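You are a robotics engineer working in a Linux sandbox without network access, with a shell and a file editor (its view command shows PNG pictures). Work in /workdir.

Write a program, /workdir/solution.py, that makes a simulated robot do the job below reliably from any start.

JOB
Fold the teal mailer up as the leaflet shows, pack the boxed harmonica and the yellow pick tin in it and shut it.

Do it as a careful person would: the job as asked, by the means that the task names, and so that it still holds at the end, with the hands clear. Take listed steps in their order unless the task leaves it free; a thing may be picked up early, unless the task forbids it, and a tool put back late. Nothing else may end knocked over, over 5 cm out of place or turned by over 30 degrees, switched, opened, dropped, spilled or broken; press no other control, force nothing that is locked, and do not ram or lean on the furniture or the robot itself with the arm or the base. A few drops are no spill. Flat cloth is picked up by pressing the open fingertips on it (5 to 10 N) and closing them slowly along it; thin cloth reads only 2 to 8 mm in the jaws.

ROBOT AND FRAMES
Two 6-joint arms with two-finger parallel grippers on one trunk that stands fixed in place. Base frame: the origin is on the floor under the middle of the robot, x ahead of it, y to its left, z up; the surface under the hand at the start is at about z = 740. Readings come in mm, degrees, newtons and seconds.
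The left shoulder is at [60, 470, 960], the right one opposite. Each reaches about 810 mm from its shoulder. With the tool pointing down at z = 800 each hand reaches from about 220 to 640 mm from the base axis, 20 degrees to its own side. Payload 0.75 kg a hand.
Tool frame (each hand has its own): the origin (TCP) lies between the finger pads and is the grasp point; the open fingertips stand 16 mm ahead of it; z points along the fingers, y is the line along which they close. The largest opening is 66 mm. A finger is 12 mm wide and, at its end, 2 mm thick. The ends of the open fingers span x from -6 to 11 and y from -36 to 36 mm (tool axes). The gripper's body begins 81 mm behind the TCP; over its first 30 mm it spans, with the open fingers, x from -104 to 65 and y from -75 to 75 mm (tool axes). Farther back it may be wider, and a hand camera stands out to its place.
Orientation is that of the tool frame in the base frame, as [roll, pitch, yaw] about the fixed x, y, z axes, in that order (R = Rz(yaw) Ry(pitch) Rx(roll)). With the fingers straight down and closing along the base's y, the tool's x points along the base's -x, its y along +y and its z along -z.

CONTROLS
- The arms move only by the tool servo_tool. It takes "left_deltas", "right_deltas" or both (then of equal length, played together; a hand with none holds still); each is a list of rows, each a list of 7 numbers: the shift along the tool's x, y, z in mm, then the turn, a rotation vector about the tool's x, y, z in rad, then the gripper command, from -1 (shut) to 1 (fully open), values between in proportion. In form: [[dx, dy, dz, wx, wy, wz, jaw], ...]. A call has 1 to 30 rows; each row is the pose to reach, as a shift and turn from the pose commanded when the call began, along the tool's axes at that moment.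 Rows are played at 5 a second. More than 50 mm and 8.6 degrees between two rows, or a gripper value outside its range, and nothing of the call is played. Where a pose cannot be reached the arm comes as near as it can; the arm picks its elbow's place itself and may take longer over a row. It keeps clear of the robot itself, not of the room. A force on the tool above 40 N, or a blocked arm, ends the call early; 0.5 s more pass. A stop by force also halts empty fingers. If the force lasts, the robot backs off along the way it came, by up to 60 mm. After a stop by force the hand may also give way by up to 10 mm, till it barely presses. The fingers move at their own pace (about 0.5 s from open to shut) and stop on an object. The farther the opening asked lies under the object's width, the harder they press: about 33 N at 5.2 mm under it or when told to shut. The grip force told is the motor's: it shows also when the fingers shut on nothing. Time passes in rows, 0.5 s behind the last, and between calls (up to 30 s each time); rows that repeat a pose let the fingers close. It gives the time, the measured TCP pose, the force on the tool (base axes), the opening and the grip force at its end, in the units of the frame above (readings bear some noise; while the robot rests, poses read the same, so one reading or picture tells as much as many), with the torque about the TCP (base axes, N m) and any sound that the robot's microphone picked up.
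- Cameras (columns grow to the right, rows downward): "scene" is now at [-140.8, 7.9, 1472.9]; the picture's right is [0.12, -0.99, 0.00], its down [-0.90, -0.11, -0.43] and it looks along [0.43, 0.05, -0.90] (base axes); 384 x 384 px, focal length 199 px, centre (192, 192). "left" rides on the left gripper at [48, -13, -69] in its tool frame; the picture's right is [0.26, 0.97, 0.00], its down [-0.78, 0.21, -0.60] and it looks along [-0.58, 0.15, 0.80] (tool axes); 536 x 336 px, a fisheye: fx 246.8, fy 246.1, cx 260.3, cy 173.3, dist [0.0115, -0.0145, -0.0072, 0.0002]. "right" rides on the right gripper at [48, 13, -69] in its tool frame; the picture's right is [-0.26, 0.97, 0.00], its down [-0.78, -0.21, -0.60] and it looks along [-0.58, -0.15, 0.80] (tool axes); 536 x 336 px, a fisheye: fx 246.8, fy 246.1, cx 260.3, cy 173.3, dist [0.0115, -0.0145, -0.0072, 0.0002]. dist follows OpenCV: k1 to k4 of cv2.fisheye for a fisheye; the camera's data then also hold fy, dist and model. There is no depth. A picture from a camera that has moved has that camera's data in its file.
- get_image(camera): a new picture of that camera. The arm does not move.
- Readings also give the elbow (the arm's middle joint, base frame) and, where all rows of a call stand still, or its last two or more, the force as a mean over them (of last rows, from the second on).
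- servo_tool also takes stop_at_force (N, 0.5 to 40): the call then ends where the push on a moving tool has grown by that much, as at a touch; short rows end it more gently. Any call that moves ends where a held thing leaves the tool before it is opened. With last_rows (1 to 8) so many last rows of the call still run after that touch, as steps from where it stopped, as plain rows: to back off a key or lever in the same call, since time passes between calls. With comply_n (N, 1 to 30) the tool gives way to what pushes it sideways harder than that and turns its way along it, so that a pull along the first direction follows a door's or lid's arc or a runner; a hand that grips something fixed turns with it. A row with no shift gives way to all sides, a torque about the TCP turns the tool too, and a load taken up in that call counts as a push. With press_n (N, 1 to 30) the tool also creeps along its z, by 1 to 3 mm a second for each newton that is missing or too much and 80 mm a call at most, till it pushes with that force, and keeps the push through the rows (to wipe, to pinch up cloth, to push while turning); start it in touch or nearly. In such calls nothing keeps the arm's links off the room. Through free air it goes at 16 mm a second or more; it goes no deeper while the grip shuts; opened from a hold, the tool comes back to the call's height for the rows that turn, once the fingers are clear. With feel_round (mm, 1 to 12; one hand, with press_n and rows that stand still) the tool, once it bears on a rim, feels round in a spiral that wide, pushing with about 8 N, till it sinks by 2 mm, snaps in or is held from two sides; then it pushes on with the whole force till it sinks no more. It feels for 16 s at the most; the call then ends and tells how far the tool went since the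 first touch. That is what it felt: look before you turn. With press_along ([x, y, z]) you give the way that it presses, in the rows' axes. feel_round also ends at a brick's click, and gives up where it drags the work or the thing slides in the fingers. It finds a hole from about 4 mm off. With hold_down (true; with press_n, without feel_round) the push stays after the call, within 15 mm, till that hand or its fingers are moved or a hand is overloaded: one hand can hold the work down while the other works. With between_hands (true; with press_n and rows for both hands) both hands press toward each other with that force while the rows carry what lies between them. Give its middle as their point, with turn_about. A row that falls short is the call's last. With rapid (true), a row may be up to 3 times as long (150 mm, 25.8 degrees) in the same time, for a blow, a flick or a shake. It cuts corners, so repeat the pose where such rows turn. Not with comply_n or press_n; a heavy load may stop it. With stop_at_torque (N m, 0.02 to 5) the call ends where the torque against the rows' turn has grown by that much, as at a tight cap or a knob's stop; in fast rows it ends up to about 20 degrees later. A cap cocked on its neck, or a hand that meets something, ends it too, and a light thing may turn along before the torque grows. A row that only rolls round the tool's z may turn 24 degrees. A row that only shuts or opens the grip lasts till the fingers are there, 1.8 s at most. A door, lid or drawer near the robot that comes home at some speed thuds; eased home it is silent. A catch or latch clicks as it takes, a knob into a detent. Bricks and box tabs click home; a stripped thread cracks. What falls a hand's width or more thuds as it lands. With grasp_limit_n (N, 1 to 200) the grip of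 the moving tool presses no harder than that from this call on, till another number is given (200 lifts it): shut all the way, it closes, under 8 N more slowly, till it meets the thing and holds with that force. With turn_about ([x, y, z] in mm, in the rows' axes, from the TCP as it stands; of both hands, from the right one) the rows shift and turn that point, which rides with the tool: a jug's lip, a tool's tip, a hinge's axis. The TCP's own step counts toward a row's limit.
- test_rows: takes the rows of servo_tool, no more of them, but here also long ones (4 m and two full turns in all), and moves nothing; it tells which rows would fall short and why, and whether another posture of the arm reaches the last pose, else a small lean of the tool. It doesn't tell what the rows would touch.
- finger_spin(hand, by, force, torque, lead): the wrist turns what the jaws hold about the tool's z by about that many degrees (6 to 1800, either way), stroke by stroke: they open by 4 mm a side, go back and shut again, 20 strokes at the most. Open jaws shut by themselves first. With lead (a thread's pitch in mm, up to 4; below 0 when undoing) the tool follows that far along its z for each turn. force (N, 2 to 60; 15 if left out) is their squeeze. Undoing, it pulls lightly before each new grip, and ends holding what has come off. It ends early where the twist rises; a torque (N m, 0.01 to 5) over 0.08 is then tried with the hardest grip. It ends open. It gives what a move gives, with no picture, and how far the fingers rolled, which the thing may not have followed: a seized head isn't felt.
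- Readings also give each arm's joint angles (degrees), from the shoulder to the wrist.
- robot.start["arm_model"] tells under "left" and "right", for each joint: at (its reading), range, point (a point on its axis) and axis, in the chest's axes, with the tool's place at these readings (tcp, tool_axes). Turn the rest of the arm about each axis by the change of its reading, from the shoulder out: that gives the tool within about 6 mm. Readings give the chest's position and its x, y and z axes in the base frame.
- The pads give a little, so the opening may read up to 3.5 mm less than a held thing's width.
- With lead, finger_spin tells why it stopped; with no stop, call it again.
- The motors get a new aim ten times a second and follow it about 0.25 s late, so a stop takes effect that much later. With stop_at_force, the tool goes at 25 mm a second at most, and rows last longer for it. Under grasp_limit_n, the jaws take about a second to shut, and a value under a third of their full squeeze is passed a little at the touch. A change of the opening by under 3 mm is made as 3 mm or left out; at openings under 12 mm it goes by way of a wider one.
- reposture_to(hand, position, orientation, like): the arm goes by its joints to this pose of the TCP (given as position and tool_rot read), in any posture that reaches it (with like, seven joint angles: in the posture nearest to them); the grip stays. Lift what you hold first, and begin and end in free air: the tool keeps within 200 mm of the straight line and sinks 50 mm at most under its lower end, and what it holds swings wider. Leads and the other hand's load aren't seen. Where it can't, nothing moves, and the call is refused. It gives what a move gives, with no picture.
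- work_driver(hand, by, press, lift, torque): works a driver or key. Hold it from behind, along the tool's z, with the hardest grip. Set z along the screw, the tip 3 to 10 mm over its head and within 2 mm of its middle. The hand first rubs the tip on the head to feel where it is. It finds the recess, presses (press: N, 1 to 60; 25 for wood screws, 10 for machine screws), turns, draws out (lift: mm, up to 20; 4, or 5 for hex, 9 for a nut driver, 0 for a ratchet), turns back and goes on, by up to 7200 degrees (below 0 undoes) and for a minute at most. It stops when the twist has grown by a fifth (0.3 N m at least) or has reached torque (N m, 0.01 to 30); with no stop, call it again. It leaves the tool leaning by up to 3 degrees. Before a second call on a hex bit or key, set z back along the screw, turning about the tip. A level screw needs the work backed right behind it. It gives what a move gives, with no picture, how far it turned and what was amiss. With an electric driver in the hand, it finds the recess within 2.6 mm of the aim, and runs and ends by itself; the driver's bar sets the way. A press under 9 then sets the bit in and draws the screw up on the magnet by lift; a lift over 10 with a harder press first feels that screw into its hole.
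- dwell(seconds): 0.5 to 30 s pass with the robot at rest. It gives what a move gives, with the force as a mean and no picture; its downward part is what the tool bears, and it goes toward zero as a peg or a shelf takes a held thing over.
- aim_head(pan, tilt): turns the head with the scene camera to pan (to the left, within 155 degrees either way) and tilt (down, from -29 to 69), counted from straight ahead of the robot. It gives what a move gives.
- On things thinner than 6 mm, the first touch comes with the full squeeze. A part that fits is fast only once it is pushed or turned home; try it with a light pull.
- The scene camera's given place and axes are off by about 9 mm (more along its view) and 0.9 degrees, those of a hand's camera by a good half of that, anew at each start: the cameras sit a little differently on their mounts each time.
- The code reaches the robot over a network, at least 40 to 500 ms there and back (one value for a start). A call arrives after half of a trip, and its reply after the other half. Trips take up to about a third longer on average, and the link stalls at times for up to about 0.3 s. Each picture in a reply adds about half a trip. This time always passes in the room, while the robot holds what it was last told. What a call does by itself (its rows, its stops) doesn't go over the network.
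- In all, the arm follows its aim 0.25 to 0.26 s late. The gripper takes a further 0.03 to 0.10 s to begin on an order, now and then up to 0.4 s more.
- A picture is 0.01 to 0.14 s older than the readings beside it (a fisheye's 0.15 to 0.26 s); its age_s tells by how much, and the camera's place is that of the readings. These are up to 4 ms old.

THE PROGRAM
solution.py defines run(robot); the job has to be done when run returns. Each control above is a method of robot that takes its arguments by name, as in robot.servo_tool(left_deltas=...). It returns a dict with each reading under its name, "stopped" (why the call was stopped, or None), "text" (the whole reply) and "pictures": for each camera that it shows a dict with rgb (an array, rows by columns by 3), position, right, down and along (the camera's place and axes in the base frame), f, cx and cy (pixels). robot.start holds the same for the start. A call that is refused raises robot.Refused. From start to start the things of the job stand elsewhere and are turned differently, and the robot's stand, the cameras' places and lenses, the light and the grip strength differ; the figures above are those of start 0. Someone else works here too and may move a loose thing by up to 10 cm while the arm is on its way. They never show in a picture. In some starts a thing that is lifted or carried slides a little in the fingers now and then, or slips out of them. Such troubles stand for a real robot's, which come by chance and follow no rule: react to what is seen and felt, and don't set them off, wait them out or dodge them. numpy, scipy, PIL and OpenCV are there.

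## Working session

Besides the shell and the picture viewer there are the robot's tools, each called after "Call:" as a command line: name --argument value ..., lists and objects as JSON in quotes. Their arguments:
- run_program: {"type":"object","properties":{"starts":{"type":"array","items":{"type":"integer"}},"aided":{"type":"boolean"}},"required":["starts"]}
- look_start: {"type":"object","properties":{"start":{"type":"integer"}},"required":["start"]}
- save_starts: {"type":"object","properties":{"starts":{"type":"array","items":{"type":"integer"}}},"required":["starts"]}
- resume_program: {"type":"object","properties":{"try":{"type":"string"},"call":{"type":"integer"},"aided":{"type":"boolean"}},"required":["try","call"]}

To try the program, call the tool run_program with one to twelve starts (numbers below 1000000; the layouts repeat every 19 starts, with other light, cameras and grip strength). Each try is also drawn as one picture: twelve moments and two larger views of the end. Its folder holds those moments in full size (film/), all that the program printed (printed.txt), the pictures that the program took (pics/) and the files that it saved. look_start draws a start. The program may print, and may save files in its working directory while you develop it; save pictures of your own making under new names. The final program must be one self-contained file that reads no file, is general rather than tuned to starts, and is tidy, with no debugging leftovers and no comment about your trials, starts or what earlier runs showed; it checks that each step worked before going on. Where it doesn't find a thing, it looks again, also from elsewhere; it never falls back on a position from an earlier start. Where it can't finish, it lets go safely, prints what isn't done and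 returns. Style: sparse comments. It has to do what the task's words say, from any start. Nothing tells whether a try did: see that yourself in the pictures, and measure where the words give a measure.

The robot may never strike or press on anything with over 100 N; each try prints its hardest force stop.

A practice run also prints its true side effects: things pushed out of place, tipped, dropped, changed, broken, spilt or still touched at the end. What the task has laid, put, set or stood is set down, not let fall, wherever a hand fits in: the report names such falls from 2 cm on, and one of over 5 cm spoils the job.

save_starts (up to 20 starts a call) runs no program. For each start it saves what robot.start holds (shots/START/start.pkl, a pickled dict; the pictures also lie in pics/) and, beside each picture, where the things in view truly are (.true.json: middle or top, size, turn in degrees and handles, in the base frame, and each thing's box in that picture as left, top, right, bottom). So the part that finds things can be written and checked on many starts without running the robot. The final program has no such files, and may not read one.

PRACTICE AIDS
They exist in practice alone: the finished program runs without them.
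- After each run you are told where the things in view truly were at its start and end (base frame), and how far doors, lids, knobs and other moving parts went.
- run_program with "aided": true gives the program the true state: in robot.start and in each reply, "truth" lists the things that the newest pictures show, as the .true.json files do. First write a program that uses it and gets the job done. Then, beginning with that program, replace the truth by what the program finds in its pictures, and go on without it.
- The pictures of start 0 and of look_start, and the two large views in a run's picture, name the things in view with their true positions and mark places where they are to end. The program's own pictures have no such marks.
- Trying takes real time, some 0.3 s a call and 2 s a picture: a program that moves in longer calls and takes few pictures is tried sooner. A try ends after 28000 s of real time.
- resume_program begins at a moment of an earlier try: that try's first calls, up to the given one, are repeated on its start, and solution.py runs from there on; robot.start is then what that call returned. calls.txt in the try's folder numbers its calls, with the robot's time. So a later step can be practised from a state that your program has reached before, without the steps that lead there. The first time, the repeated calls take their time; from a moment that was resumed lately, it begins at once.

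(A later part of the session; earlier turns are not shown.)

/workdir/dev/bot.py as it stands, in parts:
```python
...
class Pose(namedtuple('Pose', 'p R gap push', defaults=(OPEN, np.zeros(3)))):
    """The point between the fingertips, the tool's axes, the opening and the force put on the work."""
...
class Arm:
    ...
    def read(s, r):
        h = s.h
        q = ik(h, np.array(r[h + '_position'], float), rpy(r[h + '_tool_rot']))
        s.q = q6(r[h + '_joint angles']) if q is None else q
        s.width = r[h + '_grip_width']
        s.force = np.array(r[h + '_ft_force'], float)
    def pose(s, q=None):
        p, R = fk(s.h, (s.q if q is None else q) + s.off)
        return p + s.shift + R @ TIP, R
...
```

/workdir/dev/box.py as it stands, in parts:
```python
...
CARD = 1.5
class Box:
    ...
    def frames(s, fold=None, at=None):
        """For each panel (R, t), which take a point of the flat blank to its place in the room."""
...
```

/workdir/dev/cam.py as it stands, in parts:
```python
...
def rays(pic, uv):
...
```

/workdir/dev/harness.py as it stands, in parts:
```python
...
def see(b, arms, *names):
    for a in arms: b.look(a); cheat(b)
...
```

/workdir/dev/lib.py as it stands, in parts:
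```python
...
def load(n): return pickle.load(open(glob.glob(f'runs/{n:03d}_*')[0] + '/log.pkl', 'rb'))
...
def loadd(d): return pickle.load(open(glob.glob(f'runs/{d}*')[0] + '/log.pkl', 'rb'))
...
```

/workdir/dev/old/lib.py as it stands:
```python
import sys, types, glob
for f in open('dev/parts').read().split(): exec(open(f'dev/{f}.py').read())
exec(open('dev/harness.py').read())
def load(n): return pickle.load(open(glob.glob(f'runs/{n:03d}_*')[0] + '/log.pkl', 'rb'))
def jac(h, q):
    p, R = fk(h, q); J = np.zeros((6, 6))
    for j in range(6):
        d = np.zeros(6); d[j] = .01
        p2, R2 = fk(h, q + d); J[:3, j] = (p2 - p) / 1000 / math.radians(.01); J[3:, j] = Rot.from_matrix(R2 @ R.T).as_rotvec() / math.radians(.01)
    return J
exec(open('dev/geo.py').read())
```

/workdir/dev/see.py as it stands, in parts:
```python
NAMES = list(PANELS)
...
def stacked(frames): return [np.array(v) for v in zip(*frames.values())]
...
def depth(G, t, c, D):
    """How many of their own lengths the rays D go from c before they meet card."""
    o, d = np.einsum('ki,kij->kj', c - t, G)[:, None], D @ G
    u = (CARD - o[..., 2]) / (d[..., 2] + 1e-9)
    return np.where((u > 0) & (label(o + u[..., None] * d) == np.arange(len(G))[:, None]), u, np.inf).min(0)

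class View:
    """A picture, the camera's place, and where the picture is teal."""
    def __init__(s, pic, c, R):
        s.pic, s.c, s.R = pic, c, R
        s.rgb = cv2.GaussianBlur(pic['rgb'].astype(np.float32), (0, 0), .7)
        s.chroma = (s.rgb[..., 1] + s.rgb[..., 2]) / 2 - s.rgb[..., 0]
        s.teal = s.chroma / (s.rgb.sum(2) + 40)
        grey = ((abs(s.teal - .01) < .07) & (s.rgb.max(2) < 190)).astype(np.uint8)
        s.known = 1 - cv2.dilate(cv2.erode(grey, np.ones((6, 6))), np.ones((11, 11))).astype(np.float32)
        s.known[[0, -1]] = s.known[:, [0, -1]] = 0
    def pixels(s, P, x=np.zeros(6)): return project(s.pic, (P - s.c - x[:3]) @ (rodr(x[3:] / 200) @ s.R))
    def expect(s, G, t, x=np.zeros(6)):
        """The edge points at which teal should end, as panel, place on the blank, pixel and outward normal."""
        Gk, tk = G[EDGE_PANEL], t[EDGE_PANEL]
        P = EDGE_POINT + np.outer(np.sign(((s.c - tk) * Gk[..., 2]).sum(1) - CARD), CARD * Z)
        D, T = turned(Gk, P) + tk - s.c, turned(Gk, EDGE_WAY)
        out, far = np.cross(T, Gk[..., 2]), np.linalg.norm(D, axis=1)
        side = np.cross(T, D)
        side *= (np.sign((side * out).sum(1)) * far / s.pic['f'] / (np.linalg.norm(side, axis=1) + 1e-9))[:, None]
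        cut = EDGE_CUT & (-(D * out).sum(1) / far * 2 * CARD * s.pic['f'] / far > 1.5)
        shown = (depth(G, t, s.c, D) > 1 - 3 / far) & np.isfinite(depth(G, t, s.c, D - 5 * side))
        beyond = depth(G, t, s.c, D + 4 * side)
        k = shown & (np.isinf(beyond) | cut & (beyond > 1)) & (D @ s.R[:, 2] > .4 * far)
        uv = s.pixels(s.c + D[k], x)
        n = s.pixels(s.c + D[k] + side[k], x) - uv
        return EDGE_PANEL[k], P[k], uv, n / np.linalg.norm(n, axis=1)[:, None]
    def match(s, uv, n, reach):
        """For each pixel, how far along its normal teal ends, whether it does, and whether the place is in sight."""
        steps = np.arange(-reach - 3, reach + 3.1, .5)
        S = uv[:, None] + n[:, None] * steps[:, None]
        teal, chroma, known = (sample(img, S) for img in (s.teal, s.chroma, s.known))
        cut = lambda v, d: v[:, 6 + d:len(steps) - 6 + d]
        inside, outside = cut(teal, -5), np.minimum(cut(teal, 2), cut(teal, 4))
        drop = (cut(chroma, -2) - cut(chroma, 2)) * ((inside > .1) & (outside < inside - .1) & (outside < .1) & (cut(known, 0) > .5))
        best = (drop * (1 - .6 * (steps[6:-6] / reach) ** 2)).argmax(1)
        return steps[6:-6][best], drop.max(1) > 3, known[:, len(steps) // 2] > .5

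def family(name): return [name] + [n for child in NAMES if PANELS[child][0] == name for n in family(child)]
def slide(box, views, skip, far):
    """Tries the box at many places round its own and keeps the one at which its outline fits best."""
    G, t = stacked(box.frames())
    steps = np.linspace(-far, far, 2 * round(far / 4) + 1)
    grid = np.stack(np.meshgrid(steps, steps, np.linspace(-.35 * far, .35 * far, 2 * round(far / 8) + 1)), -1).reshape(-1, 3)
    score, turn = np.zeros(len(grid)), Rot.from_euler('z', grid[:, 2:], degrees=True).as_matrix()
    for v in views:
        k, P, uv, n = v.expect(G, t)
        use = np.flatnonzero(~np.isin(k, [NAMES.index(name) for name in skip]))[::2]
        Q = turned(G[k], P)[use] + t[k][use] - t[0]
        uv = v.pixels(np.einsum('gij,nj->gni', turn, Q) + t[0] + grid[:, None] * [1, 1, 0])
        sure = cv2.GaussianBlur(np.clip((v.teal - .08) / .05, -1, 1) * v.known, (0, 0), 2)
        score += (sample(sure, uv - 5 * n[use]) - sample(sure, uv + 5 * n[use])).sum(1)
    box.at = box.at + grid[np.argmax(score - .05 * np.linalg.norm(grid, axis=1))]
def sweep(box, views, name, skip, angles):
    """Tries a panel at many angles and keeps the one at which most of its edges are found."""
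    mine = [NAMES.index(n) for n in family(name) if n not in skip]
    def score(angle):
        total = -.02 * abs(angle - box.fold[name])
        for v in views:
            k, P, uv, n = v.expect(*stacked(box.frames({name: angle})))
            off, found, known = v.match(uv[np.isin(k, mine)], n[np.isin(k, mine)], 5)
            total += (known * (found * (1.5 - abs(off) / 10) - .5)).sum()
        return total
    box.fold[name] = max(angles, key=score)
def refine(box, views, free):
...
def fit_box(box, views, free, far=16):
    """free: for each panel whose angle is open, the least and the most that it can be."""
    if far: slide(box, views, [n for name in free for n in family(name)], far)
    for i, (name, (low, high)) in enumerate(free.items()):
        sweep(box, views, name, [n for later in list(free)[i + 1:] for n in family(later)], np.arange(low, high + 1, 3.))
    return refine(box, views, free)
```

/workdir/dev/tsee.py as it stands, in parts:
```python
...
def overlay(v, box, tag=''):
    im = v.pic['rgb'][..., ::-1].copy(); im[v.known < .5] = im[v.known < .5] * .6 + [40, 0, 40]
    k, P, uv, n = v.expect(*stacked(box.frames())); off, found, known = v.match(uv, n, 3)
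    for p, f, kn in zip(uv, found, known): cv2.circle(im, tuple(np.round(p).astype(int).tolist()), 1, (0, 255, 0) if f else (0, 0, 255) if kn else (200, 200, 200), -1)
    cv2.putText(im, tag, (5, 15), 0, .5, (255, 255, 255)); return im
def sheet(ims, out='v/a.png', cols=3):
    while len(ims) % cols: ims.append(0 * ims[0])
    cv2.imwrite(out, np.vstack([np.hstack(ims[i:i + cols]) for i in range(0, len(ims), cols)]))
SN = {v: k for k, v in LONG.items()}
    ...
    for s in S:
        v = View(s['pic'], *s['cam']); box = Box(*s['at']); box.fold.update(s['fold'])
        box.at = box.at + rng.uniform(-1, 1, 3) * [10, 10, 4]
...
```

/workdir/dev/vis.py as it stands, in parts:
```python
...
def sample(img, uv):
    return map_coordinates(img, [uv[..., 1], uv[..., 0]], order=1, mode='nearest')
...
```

View /workdir/v/a.png

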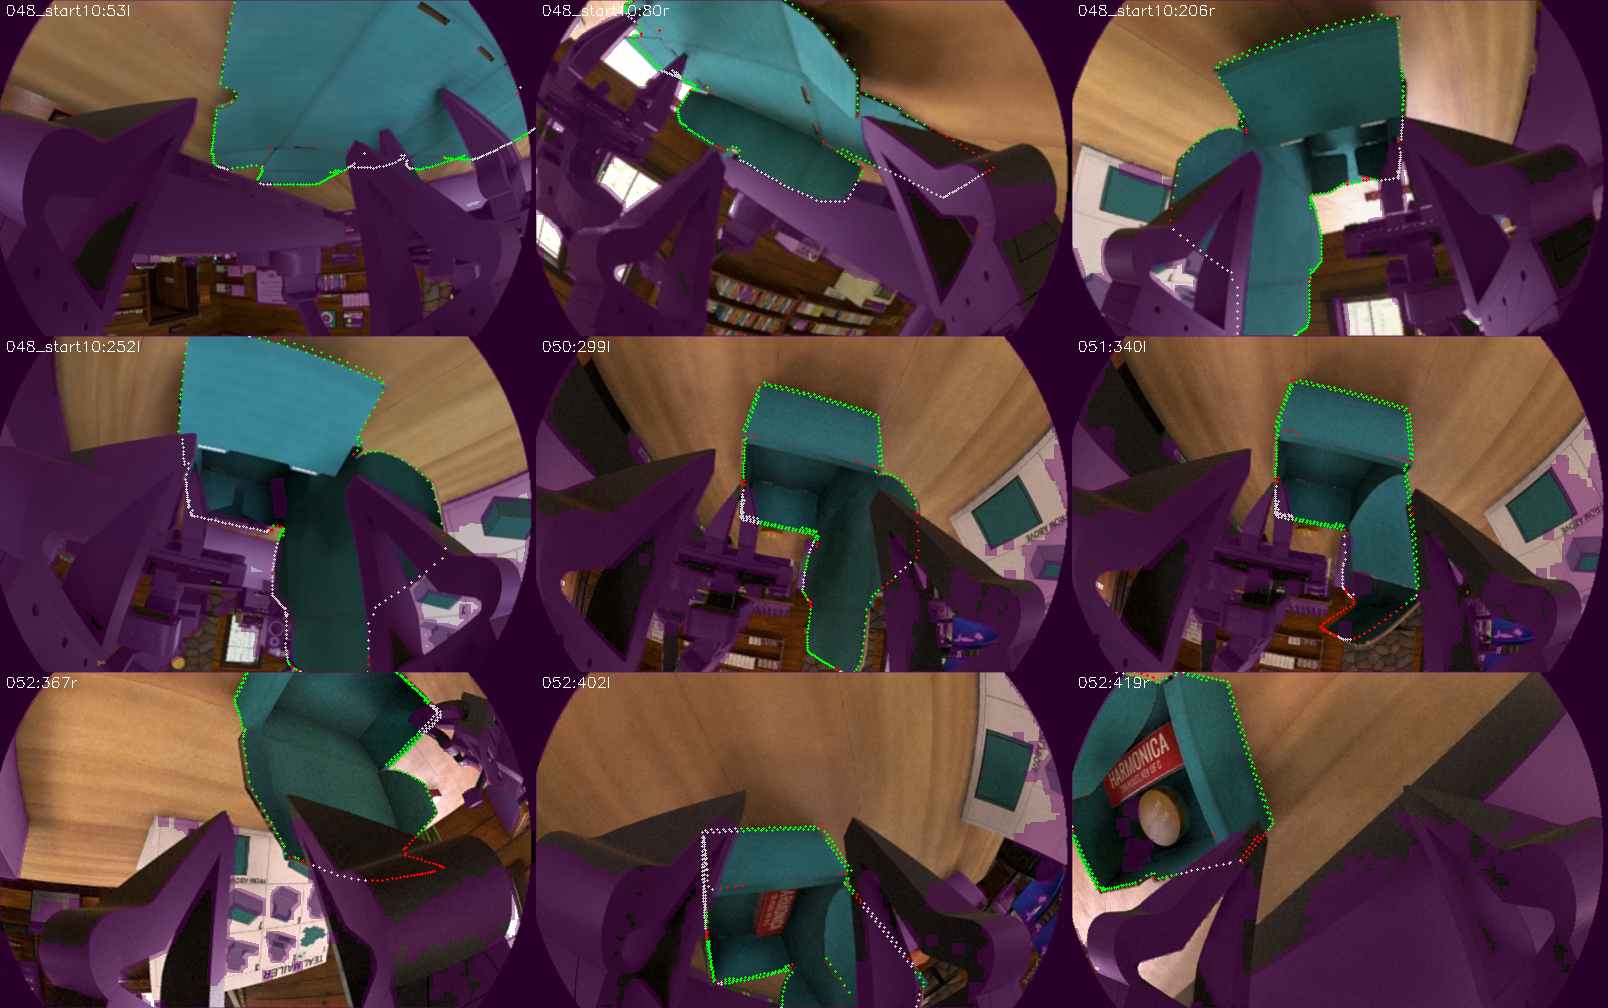

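```bash
cd /workdir; python3 - <<'E'
s=open('/workdir/dev/see.py').read()
s=s.replace('''    u = (CARD - o[..., 2]) / (d[..., 2] + 1e-9)
''','''    u = (2 * CARD * (o[..., 2] > CARD) - o[..., 2]) / (d[..., 2] + 1e-9)
''')
s=s.replace('''class View:
    """A picture, the camera's place, and where the picture is teal."""
    def __init__(s, pic, c, R):''','''def hand_parts(gap):
    """Corner points of the hand's convex parts, from between the fingertips and in the tool's axes."""
    block = lambda xs, ys, zs: [(x, y, -z) for x in xs for y in ys for z in zs]
    parts = [block((-19, 14), (-75, 75), (96, 122)), block((-108, -24), (-23, 23), (113, 171)),
             block((32, 62), (-26, 26), (80, 108)), block((-31, 26), (-33, 33), (122, 330))]
    slices = [((-5, 5), (0, 2), [0]), ((-20, 13), (4, 20), [40]), ((-24, 16), (5, 36), [52]), ((-28, 18), (8, 44), [97])]
    for side in (1, -1):
        cuts = [block(xs, [side * (gap / 2 + y) for y in ys], zs) for xs, ys, zs in slices]
        parts += [p + q for p, q in zip(cuts, cuts[1:])]
    return np.array(parts, float)

class View:
    """A picture, the camera's place, where the picture is teal and where no hand hides the room."""
    def __init__(s, pic, c, R, hands):''')
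i=s.index("        grey = "); j=s.index("        s.known[[0, -1]]")
s=s[:i]+'''        hidden = (cv2.blur(s.rgb.max(2), (5, 5)) < 9).astype(np.uint8)
        for w in hands:
            for part in hand_parts(w.gap) @ w.R.T + w.p:
                P = np.concatenate([part * k + part[:, None] * (1 - k) for k in (.25, .5)]).reshape(-1, 3)
                P = P[(P - c) @ R[:, 2] > 8]
                if len(P) > 2: cv2.fillConvexPoly(hidden, cv2.convexHull(s.pixels(P).astype(np.int32)), 1)
        s.known = 1 - cv2.dilate(hidden, np.ones((9, 9))).astype(np.float32)
'''+s[j:]
s=s.replace('''        shown = (depth(G, t, s.c, D) > 1 - 3 / far) & np.isfinite(depth(G, t, s.c, D - 5 * side))
        beyond = depth(G, t, s.c, D + 4 * side)
''','''        shown = (depth(G, t, s.c, D - .7 * out) > 1 - 1 / far) & np.isfinite(depth(G, t, s.c, D - 5 * side))
        beyond = np.minimum(depth(G, t, s.c, D + .8 * side + .7 * out), depth(G, t, s.c, D + 4 * side))
''')
s=s.replace("EDGE_POINT + np.outer","EDGE_POINT + np.outer")
open('/workdir/dev/see.py','w').write(s)
s=open('/workdir/dev/tsee.py').read()
s=s.replace("View(s['pic'], *s['cam'])","mkview(s)").replace("SN = ","def mkview(s): return View(s['pic'], *s['cam'], [Pose(*a.pose(), a.width) for a in (s['a'], s['o'])])\nSN = ")
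open('/workdir/dev/tsee.py','w').write(s)
E
python3 dev/tsee.py | tail -22
```

```text
048_start10:35r [-8.2  6.5 -4.6] 0 0 {} 0.1
048_start10:53l [ 1.  -1.3 -0.3] 64 61 {} 0.1
048_start10:75r [3.2 2.3 0.3] 37 37 {} 0.1
048_start10:80r [  4.7 -23.    5.2] 0 5 {} 0.1
048_start10:107l [ 0.6  0.5 -0.1] 82 84 {} 0.1
048_start10:131l [ 0.4  0.4 -0.1] 116 116 {} 0.1
048_start10:143r [-2.3 -4.2  1.6] 17 17 {} 0.1
048_start10:167r [ 0.4 -1.2  0.2] 26 26 {} 0.1
048_start10:206r [-15.9   2.6  -2.2] 0 7 {} 0.1
048_start10:252l [ 0.6 -0.8  0.1] 62 80 {} 0.1
047:283l [0.5 1.1 0.3] 87 132 {} 0.1
050:299l [ 0.1  0.5 -0. ] 132 147 {} 0.1
050:317l [0.6 0.5 0.2] 111 172 {} 0.1
050:333l [-0.9  0.3  0.4] 114 180 {} 0.1
051:317l [0.5 0.2 0.2] 114 173 {} 0.1
051:327l [0.1 1.1 0.4] 66 68 {} 0.1
051:340l [ 0.6 -0.2  0.7] 109 165 {} 0.1
052:357r [ 1.  -0.1  0.1] 137 171 {} 0.1
052:367r [ 1.2 -0.4  0.2] 79 77 {} 0.1
052:385l [1.9 0.3 0.2] 69 76 {} 0.1
052:402l [ 2.4 -3.6  0.6] 102 111 {} 0.1
052:419r [-0.4  0.4 -0.6] 68 66 {} 0.1
```

View /workdir/v/a.png

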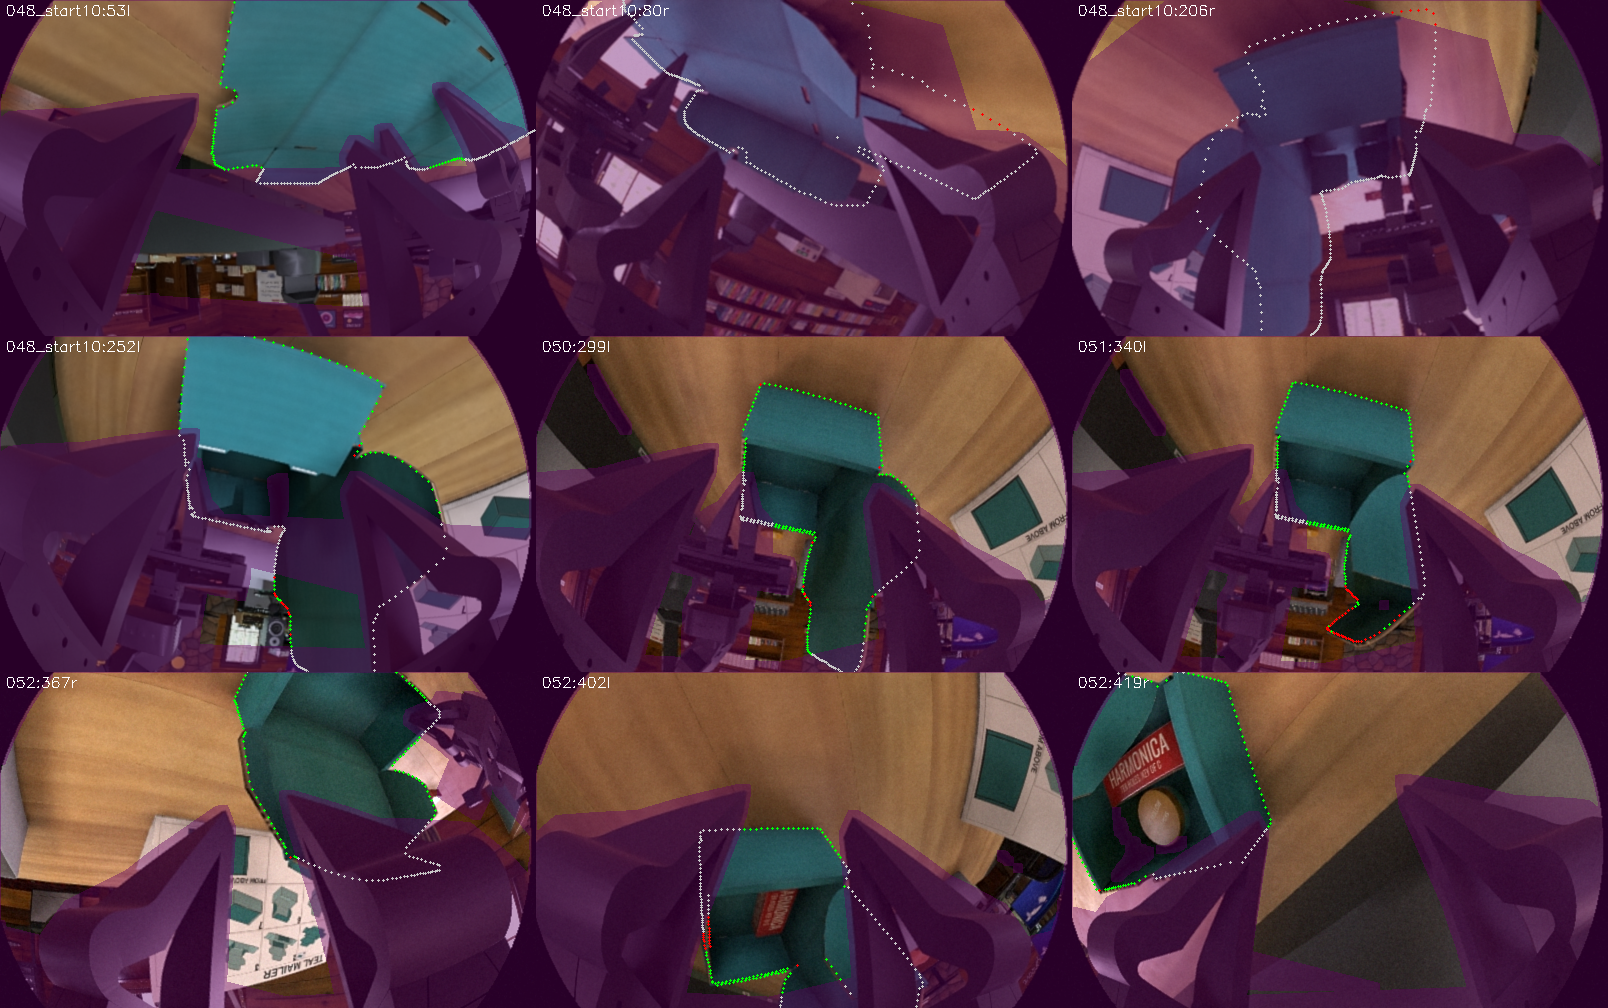

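```bash
cd /workdir; python3 - <<'E'
s=open('/workdir/dev/see.py').read()
s=s.replace('''                P = P[(P - c) @ R[:, 2] > 8]
                if len(P) > 2: cv2''','''                if ((P - c) @ R[:, 2]).min() > 5: cv2''')
s=s.replace("((-28, 18), (8, 44), [97])]","((-26, 17), (7, 42), [75]), ((-28, 18), (8, 44), [97])]")
open('/workdir/dev/see.py','w').write(s)
E
cat > /tmp/t.py <<'E'
__name__='x'; exec(open('dev/tsee.py').read())
S = pickle.load(open('v/set.pkl', 'rb')); rng = np.random.default_rng(0); ims = []
for s in S:
    if s['id'] in ('048_start2:210r','048_start2:258l'): continue
    v = mkview(s); out=[]
    for name in s['fold']:
        if abs(s['fold'][name])<3 and name not in ('front','lid'): continue
        if 'top' in name: continue
        box = Box(*s['at']); box.fold.update(s['fold']); box.at = box.at + rng.uniform(-1, 1, 3) * [10, 10, 4]
        box.fold[name]=45
        q = fit_box(box, [v], {name:(-20,125)})
        g,n=np.sum([q[k] for k in family(name)],0)
        if g>=8: out.append(f"{SN[name]}{s['fold'][name]:.0f}{box.fold[name]-s['fold'][name]:+.0f}({g:.0f}/{n:.0f})")
    box = Box(*s['at']); box.fold.update(s['fold']); box.at = box.at + rng.uniform(-1, 1, 3) * [10, 10, 4]
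    q = fit_box(box, [v], {}); g,n=np.sum(list(q.values()),0)
    print(s['id'][4:], (box.at - s['at']).round(1), f'{g:.0f}/{n:.0f}', *out)
    ims.append(overlay(v, box, s['id']))
sheet([ims[i] for i in (14,16,17,18,21,22,24,29,31)])
E
time python3 /tmp/t.py
```

```text
start2:34l [ 4.9 -3.   0.4] 158/215 F0+85(20/33) lid0+1(95/94)
start2:35r [ 4.4 -1.7  0.1] 188/229 F0+95(14/23) lid0-0(113/113)
start2:52l [ 1.9 -1.8  0.5] 101/106 F10-4(47/52) lid-0+1(18/17)
start2:76r [ 1.8  1.7 -0.3] 115/117 F13+1(70/70)
start2:82r [ 0.8  2.2 -0.2] 116/118 F13+1(70/70) Rbe21-1(12/13)
start2:109l [ 1.4  2.  -0.4] 179/185 F13+1(38/42) B81+0(84/93) lid0+0(55/62) Lbe-9+1(20/20)
start2:133l [3.1 1.7 0.2] 196/203 F13+1(37/39) B80+0(110/115) lid0+1(77/79) Lbe-8+1(19/20)
start2:146r [-0.2  0.5  0.8] 139/164 F13+1(24/24) B75-1(63/85) lid0+1(45/61)
start2:170r [1.1 0.2 0.7] 151/162 F13+1(28/32) B75-0(80/85) lid0+2(54/59) Lbe-8-0(11/13)
start3:34l [ 7.4 -2.6 -0.1] 251/256 F0-0(23/23) lid0-0(93/93)
start3:35r [ 7.  -3.5 -0.2] 191/195 F0+1(19/18) lid0+0(103/105)
start3:56r [ 1.  -0.3  0. ] 103/110 F9+1(41/48) lid-0+0(19/19)
start10:34l [ 3.5 -1.5 -0.6] 240/239 F0+1(61/61) lid0+0(108/108)
start10:35r [ 2.7 -1.2 -0.4] 218/223 F0-1(18/20) lid0+0(112/113)
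start10:53l [ 0.9 -1.4 -0.3] 110/109 F10-1(49/49) lid-0+1(18/18)
start10:75r [ 0.9 -0.6 -0.4] 122/126 F86+0(61/64) Lfe-11-2(10/11) Rfe-11+15(19/21) Rbe4+1(17/18)
start10:80r [ 1.5 -1.1 -0.4] 111/115 F86-0(57/62) Lfe-11-3(11/10) Rfe-11+16(15/20) Rbe23+0(15/16)
start10:107l [ 0.8  0.3 -0. ] 142/143 F90-1(12/12) B82+1(42/99) lid0+1(63/63) Lfe-11+1(9/9) Lbe-8+1(21/21) Rbe4-1(16/16)
start10:131l [ 0.4  0.3 -0. ] 185/188 F90-0(25/25) B71+0(116/119) lid0-0(71/73) Lfe85-1(22/22) Lbe86-0(28/28) Rbe4-1(17/17)
start10:143r [ 1.4 -0.8 -0.3] 131/140 F90-2(18/17) B72+0(95/109) lid-0+0(69/78) Lbe86+2(12/12) Rfe-11+1(11/11) Rbe4+0(18/18)
start10:167r [ 0.6 -1.1 -0.5] 165/179 F90-1(27/28) B71-0(108/121) lid-0-0(68/79) Lbe86+5(12/12) Rfe93-3(21/22) Rbe87-1(27/28)
start10:206r [ 2.4  0.6 -0.7] 128/136 B84-0(80/84) lid-0+1(69/71) Lbe86+9(9/9) Ro51-0(39/39) Ri64-2(15/15)
start10:252l [ 1.2 -2.6  0.2] 85/131 B81-2(37/76) lid-0+1(38/66) Lo50+0(32/33) Li65-3(17/17)
283l [0.2 1.1 0. ] 92/139 B89-0(30/64) lid-0+0(30/64) Lo90+0(47/49) Li89+8(19/19) Ro90-7(16/22)
299l [ 0.1  0.2 -0. ] 154/170 F90-0(10/10) B89-0(72/87) lid-0+0(72/88) Lo90+0(48/49) Li89+9(19/19) Ro90-6(25/25) Ri99-28(12/12)
317l [0.6 0.5 0.2] 112/172 F90-0(9/9) lid-8+116(17/57) Lo90+1(49/50) Li89+9(19/19) Ro90-3(25/25)
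333l [-0.9  0.3  0.4] 111/178 F90-0(9/9) B91+0(32/98) lid2+99(17/59) Lo90-1(47/47) Li89+10(19/19) Lw7+2(15/14) Ro90-7(24/24)
317l [0.4 0.3 0.2] 113/173 F90-0(10/10) B89-0(31/90) lid-8+115(16/55) Lo90+1(49/49) Li89+9(19/19) Ro90-7(24/24)
327l [0.1 1.  0.4] 66/68 B90-0(38/40) lid-8+0(39/41) Lo90+0(18/18) Lw42-0(20/20) Rbe90-41(8/8) Ro90-8(10/19)
340l [ 0.6 -0.1  0.7] 107/165 F90-0(10/10) B89-0(25/81) lid-9+116(16/48) Lo90+0(48/49) Li89+10(19/19) Ro90-6(25/24)
357r [ 1.  -0.1  0.1] 138/171 F90-0(23/23) B89-0(55/88) lid-8+0(55/88) tuck58+2(19/51) Lo90-10(22/22) Lw95-7(26/26) Ro90+0(48/49) Ri99+10(19/19)
367r [ 1.2 -0.4  0.1] 78/76 F90-1(11/10) B90-0(38/39) lid-9+1(39/39) Lo90-71(12/14) Lw95-0(16/15) Ro90+1(17/17) Rw42+0(20/20)
385l [ 1.5 -1.   0.2] 87/94 F90-1(23/30) B90+1(10/10) lid-9+2(10/10) Lfe90-5(9/16) Lo90-9(27/28) Li90+8(21/22) Ro90-0(21/22) Rw95-3(10/9)
402l [ 7.3 -5.8 -0.3] 85/109 B90+6(13/14) lid-8+7(13/15) Lo90+1(15/21) Li90+21(17/21) Rfe90-92(17/22) Ro90-12(28/33) Ri99-111(22/28) Rw95-18(8/8)
419r [-0.4  0.4 -0.5] 66/66 F90-0(15/12) Lo90-10(12/25) Ro90+1(34/35) Ri99+9(19/19)
real	1m3.623s
user	1m2.988s
sys	0m0.071s
```

```bash
cd /workdir; python3 - <<'E'
s=open('/workdir/dev/see.py').read()
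s=s.replace("hidden = (cv2.blur(s.rgb.max(2), (5, 5)) < 9).astype(np.uint8)","hidden = np.zeros(s.teal.shape, np.uint8)")
s=s.replace("        s.known[[0, -1]] =","""        s.known *= cv2.blur(s.rgb.max(2), (3, 3)) > 14
        s.sure = cv2.GaussianBlur(np.clip((s.teal - .08) / .05, -1, 1) * s.known, (0, 0), 2)
        s.known[[0, -1]] =""")
s=s.replace("""        sure = cv2.GaussianBlur(np.clip((v.teal - .08) / .05, -1, 1) * v.known, (0, 0), 2)
        score += (sample(sure, uv - 5 * n[use]) - sample(sure, uv + 5 * n[use])).sum(1)""","""        score += (sample(v.sure, uv - 5 * n[use]) - sample(v.sure, uv + 5 * n[use])).sum(1)""")
s=s.replace("        return steps[6:-6][best], drop.max(1) > 3, known[:, len(steps) // 2] > .5","""        known = known[:, len(steps) // 2 - 5:len(steps) // 2 + 1].min(1) > .5
        return steps[6:-6][best], known & (drop.max(1) > 3), known
    def covers(s, G, t):
        \"\"\"How well the card, so placed, agrees with the teal area.\"\"\"
        uv = np.mgrid[4:s.teal.shape[1]:8, 4:s.teal.shape[0]:8].reshape(2, -1).T
        return sample(s.sure, uv) @ np.isfinite(depth(G, t, s.c, rays(s.pic, uv) @ s.R.T))""")
i=s.index("    mine = "); j=s.index("    box.fold[name] = max")
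s=s[:i]+'''    def score(angle):
        total, (G, t) = -.02 * abs(angle - box.fold[name]), stacked(box.frames({name: angle}))
        for v in views:
            k, P, uv, n = v.expect(G, t)
            off, found, known = v.match(uv, n, 5)
            total += v.covers(G, t) + (known * (found * (1.5 - abs(off) / 10) - .5)) @ ~np.isin(k, [NAMES.index(n) for n in skip])
        return total
'''+s[j:]
open('/workdir/dev/see.py','w').write(s)
E
sed -i "s/if 'top' in name: continue/if 'top' in name or 'inner' in name: continue/; s/    print(s\['id'\]\[4:\]/    out=[o for o in out if abs(int(re.search(r'([+-]\\\\d+)\\\\(',o)[1]))>3]\n    print(s['id'][4:]/" /tmp/t.py; time python3 /tmp/t.py; grep -n "boxed" runs/048_start2/printed.txt | cut -c1-220
```

```text
start2:34l [ 4.9 -2.9  0.3] 155/213 F0+85(20/34)
start2:35r [ 4.4 -1.6  0.1] 188/229 F0+95(14/23)
start2:52l [ 2.1 -1.6  0.5] 98/104 F10-4(48/53)
start2:76r [ 1.6  2.  -0.3] 113/115
start2:82r [ 0.8  2.2 -0.2] 114/118
start2:109l [ 1.2  1.9 -0.5] 167/184
start2:133l [3.1 1.7 0.2] 193/203
start2:146r [-0.2  0.5  0.8] 135/161
start2:170r [1.1 0.2 0.7] 150/162
start3:34l [ 7.4 -2.6 -0.1] 250/255
start3:35r [ 7.  -3.6 -0.2] 191/195
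start3:56r [ 0.9 -0.2  0. ] 102/109
start10:34l [ 3.5 -1.5 -0.6] 238/238
start10:35r [ 2.6 -1.3 -0.4] 216/223
start10:53l [ 0.9 -1.4 -0.3] 110/110
start10:75r [ 1.  -0.4 -0.5] 116/122 Rfe-11+13(20/22)
start10:80r [ 1.5 -1.3 -0.5] 107/116 Rfe-11+15(16/21)
start10:107l [ 0.8  0.4 -0.1] 141/143
start10:131l [ 0.5  0.3 -0. ] 184/187 Lfe85-68(9/10)
start10:143r [ 1.6 -0.7 -0.3] 130/140
start10:167r [ 0.6 -1.1 -0.5] 164/177 Lbe86+6(12/12)
start10:206r [ 2.1  0.5 -0.6] 127/135 Lbe86+9(9/9)
start10:252l [ 0.3 -2.1 -0.2] 78/133
283l [0.3 0.9 0. ] 89/138 Ro90-6(15/20)
299l [ 0.1  0.3 -0. ] 152/169 Ro90-6(25/25)
317l [0.6 0.5 0.2] 112/171 Ro90-4(24/24)
333l [-0.9  0.3  0.4] 110/177 Ro90-6(24/24)
317l [0.5 0.3 0.2] 112/171 Ro90-7(24/24)
327l [0.  1.1 0.4] 66/68 Ro90-8(10/19)
340l [ 0.7 -0.1  0.7] 104/163 Ro90-6(24/24)
357r [ 1.1 -0.2  0.1] 135/169 Lo90-10(22/22) Lw95-7(26/26)
367r [ 1.1 -0.5  0.1] 71/73
385l [ 1.1 -0.9  0.2] 87/94 Rfe90-35(8/10)
402l [ 1.7 -2.7  0.3] 80/100 B90+5(13/14) Rfe90-92(14/19) Ro90-10(24/27) Rw95-4(9/9)
419r [-0.4  0.4 -0.6] 66/68 Lo90-10(12/25)
20:38 notch l:[119  88   3] e[ 1.2 -0.3 -0.1] w0.0 r:[117 -88   3] e[-0.7  0.1 -0.1] w0.0 box=(245.9, -21.7, 1.0, -3.0, 0.0) boxed =(350.0, 326.0, 750.0, 125.0) yellow=(285.0, -280.0, 748.0, -90.0)
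85:187 up r:[-14 -47 111] e[1.4 0.3 2.5] w44.9 B=69.0 Lbe=-8.3 Lo=2.2 Ri=-0.6 Ro=1.2 Rt=29.7 box=(362.9, 117.3, 16.0, -9.0, 16.0) boxed =(349.0, 332.0, 750.0, 126.0)
86:188 rest r:[ -15 -170   93] e[ 0.2 -0.2  0.6] w44.9 box=(362.9, 117.3, 16.0, -9.0, 15.0) boxed =(349.0, 333.0, 750.0, 126.0)
101:214  B=68.9 F=12.7 Lbe=-7.4 Lfe=-0.0 Li=1.5 Lo=2.3 Lt=1.5 Lw=-0.0 Ri=-1.6 Rt=22.0 box=(359.9, 112.3, 14.0, -11.0, 13.0) boxed =(349.0, 333.0, 750.0, 126.0) lid=-0.4 tuck=0.0 yellow=(285.0, -280.0, 748.0, -90.0)
123:262  B=69.2 F=12.1 Lbe=-7.4 Lfe=-0.0 Li=1.4 Lo=3.3 Lw=-0.0 Ri=-1.5 Rt=22.2 Rw=-1.0 box=(363.9, 94.3, 9.0, -11.0, 8.0) boxed =(349.0, 333.0, 750.0, 126.0) lid=-0.4 tuck=0.0 yellow=(285.0, -280.0, 748.0, -90.0)
real	1m34.623s
user	1m33.714s
sys	0m0.244s
```

```bash
cd /workdir; python3 - <<'E'
import json,cv2,numpy as np
rows=[]
for nm in ('boxed','yellow'):
    ims=[]
    for k in range(19):
        d=json.load(open(f'shots/{k}/pics/000_scene.true.json')); d=d if isinstance(d,list) else d['things']
        im=cv2.imread(f'shots/{k}/pics/000_scene.png')
        t=[t for t in d if t['name'].startswith(nm)]
        if not t: ims.append(np.zeros((150,150,3),np.uint8)); continue
        l,tp,r,bt=t[0]['box']; x,y=(l+r)//2,(tp+bt)//2
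        ims.append(cv2.resize(im[y-25:y+25,x-25:x+25],(150,150),interpolation=cv2.INTER_NEAREST))
    ims.append(0*ims[0]); rows+=[np.hstack(ims[:10]),np.hstack(ims[10:])]
cv2.imwrite('v/b.png',np.vstack(rows))
E
```

```text
(no output)
```

View /workdir/v/b.png

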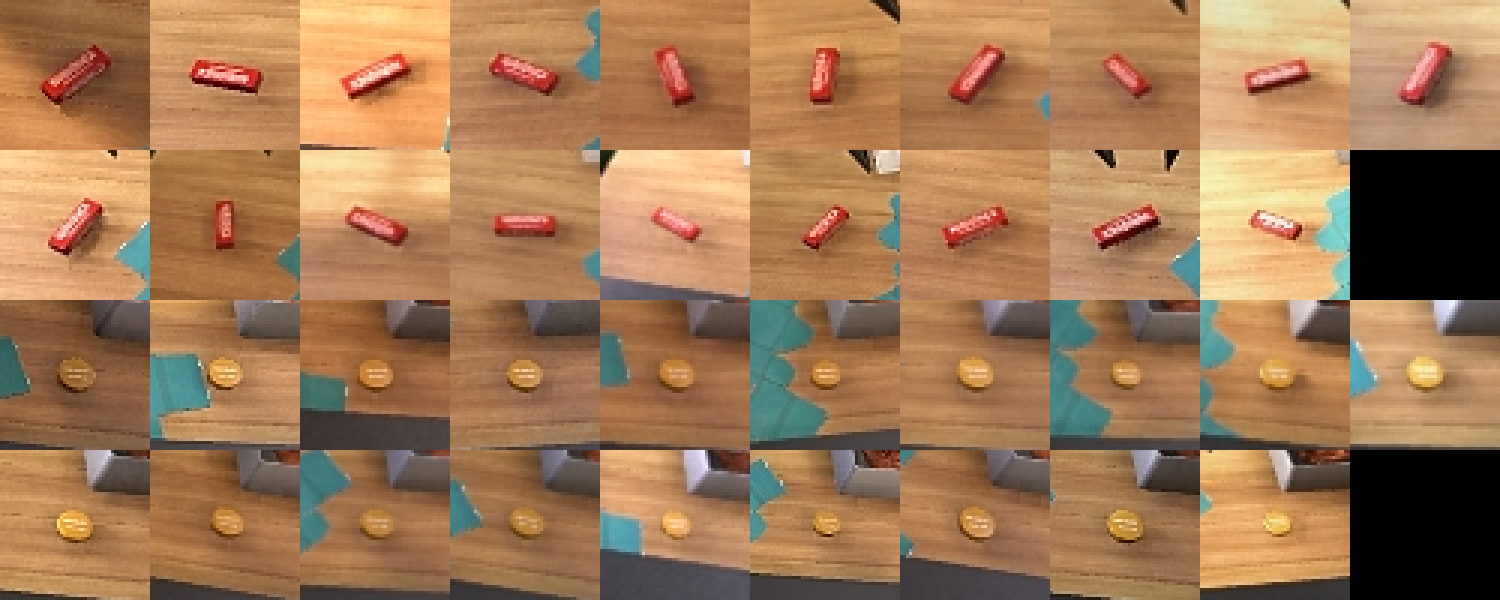

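```bash
cd /workdir; python3 - <<'E'
__name__='x'; exec(open('dev/tsee.py').read())
L={e['n']:e for e in loadd('052')}
print([(n,list(L[n]['r']['pictures'])) for n in (386,387,388,389,403,404,405,406)])
ims=[]
for n,h in ((387,'left'),(388,'left'),(394,'left'),(404,'right'),(405,'right'),(411,'right')):
    p=L[n]['r']['pictures']
    im=p[h]['rgb'][...,::-1].copy() if h in p else np.zeros((336,536,3),np.uint8); ims.append(im)
for i in (3,4,5):
    f=cv2.GaussianBlur(ims[i].astype(np.float32),(0,0),1); y=(f[...,1]-f[...,0])/(f.sum(2)+30)
    ims.append(cv2.cvtColor(np.clip(y*700,0,255).astype(np.uint8),cv2.COLOR_GRAY2BGR))
sheet(ims)
E
```

```text
[(386, []), (387, []), (388, []), (389, []), (403, []), (404, []), (405, []), (406, [])]
```

View /workdir/v/a.png

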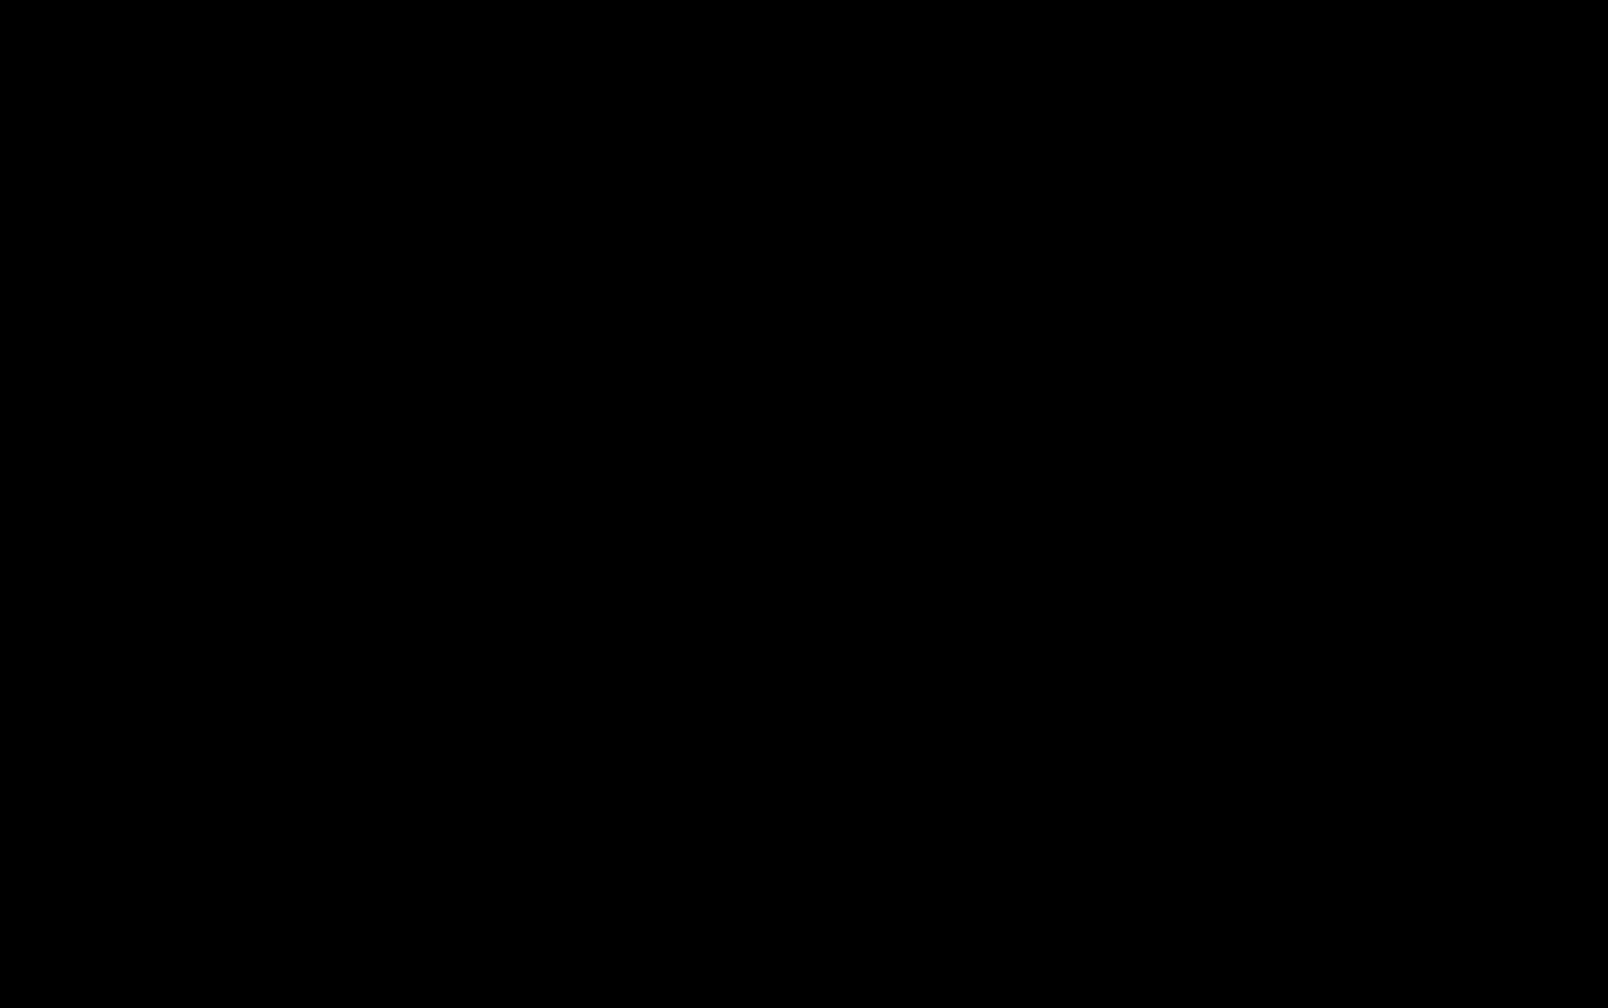

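```bash
cd /workdir; python3 - <<'E'
import json,cv2,numpy as np
rows=[]
for nm,h in (('boxed','left'),('yellow','right')):
    ims=[];ys=[]
    for k in range(19):
        d=json.load(open(f'shots/{k}/pics/000_{h}.true.json')); d=d if isinstance(d,list) else d['things']
        im=cv2.copyMakeBorder(cv2.imread(f'shots/{k}/pics/000_{h}.png'),60,60,60,60,0)
        t=[t for t in d if t['name'].startswith(nm)]
        if not t: continue
        l,tp,r,bt=t[0]['box']; x,y=(l+r)//2+60,(tp+bt)//2+60
        c=cv2.resize(im[y-50:y+50,x-50:x+50],(150,150)); ims.append(c)
        f=cv2.GaussianBlur(c.astype(np.float32),(0,0),1); y=(f[...,1]-f[...,0])/(f.sum(2)+30) if nm=='yellow' else (f[...,2]+f[...,0]-2*f[...,1])/(f.sum(2)+30)*.6
        ys.append(cv2.cvtColor(np.clip(y*800,0,255).astype(np.uint8),cv2.COLOR_GRAY2BGR))
    for I in (ims,ys):
        while len(I)%10: I.append(0*I[0])
        rows+=[np.hstack(I[i:i+10]) for i in range(0,len(I),10)]
cv2.imwrite('v/b.png',np.vstack(rows))
E
```

```text
(no output)
```

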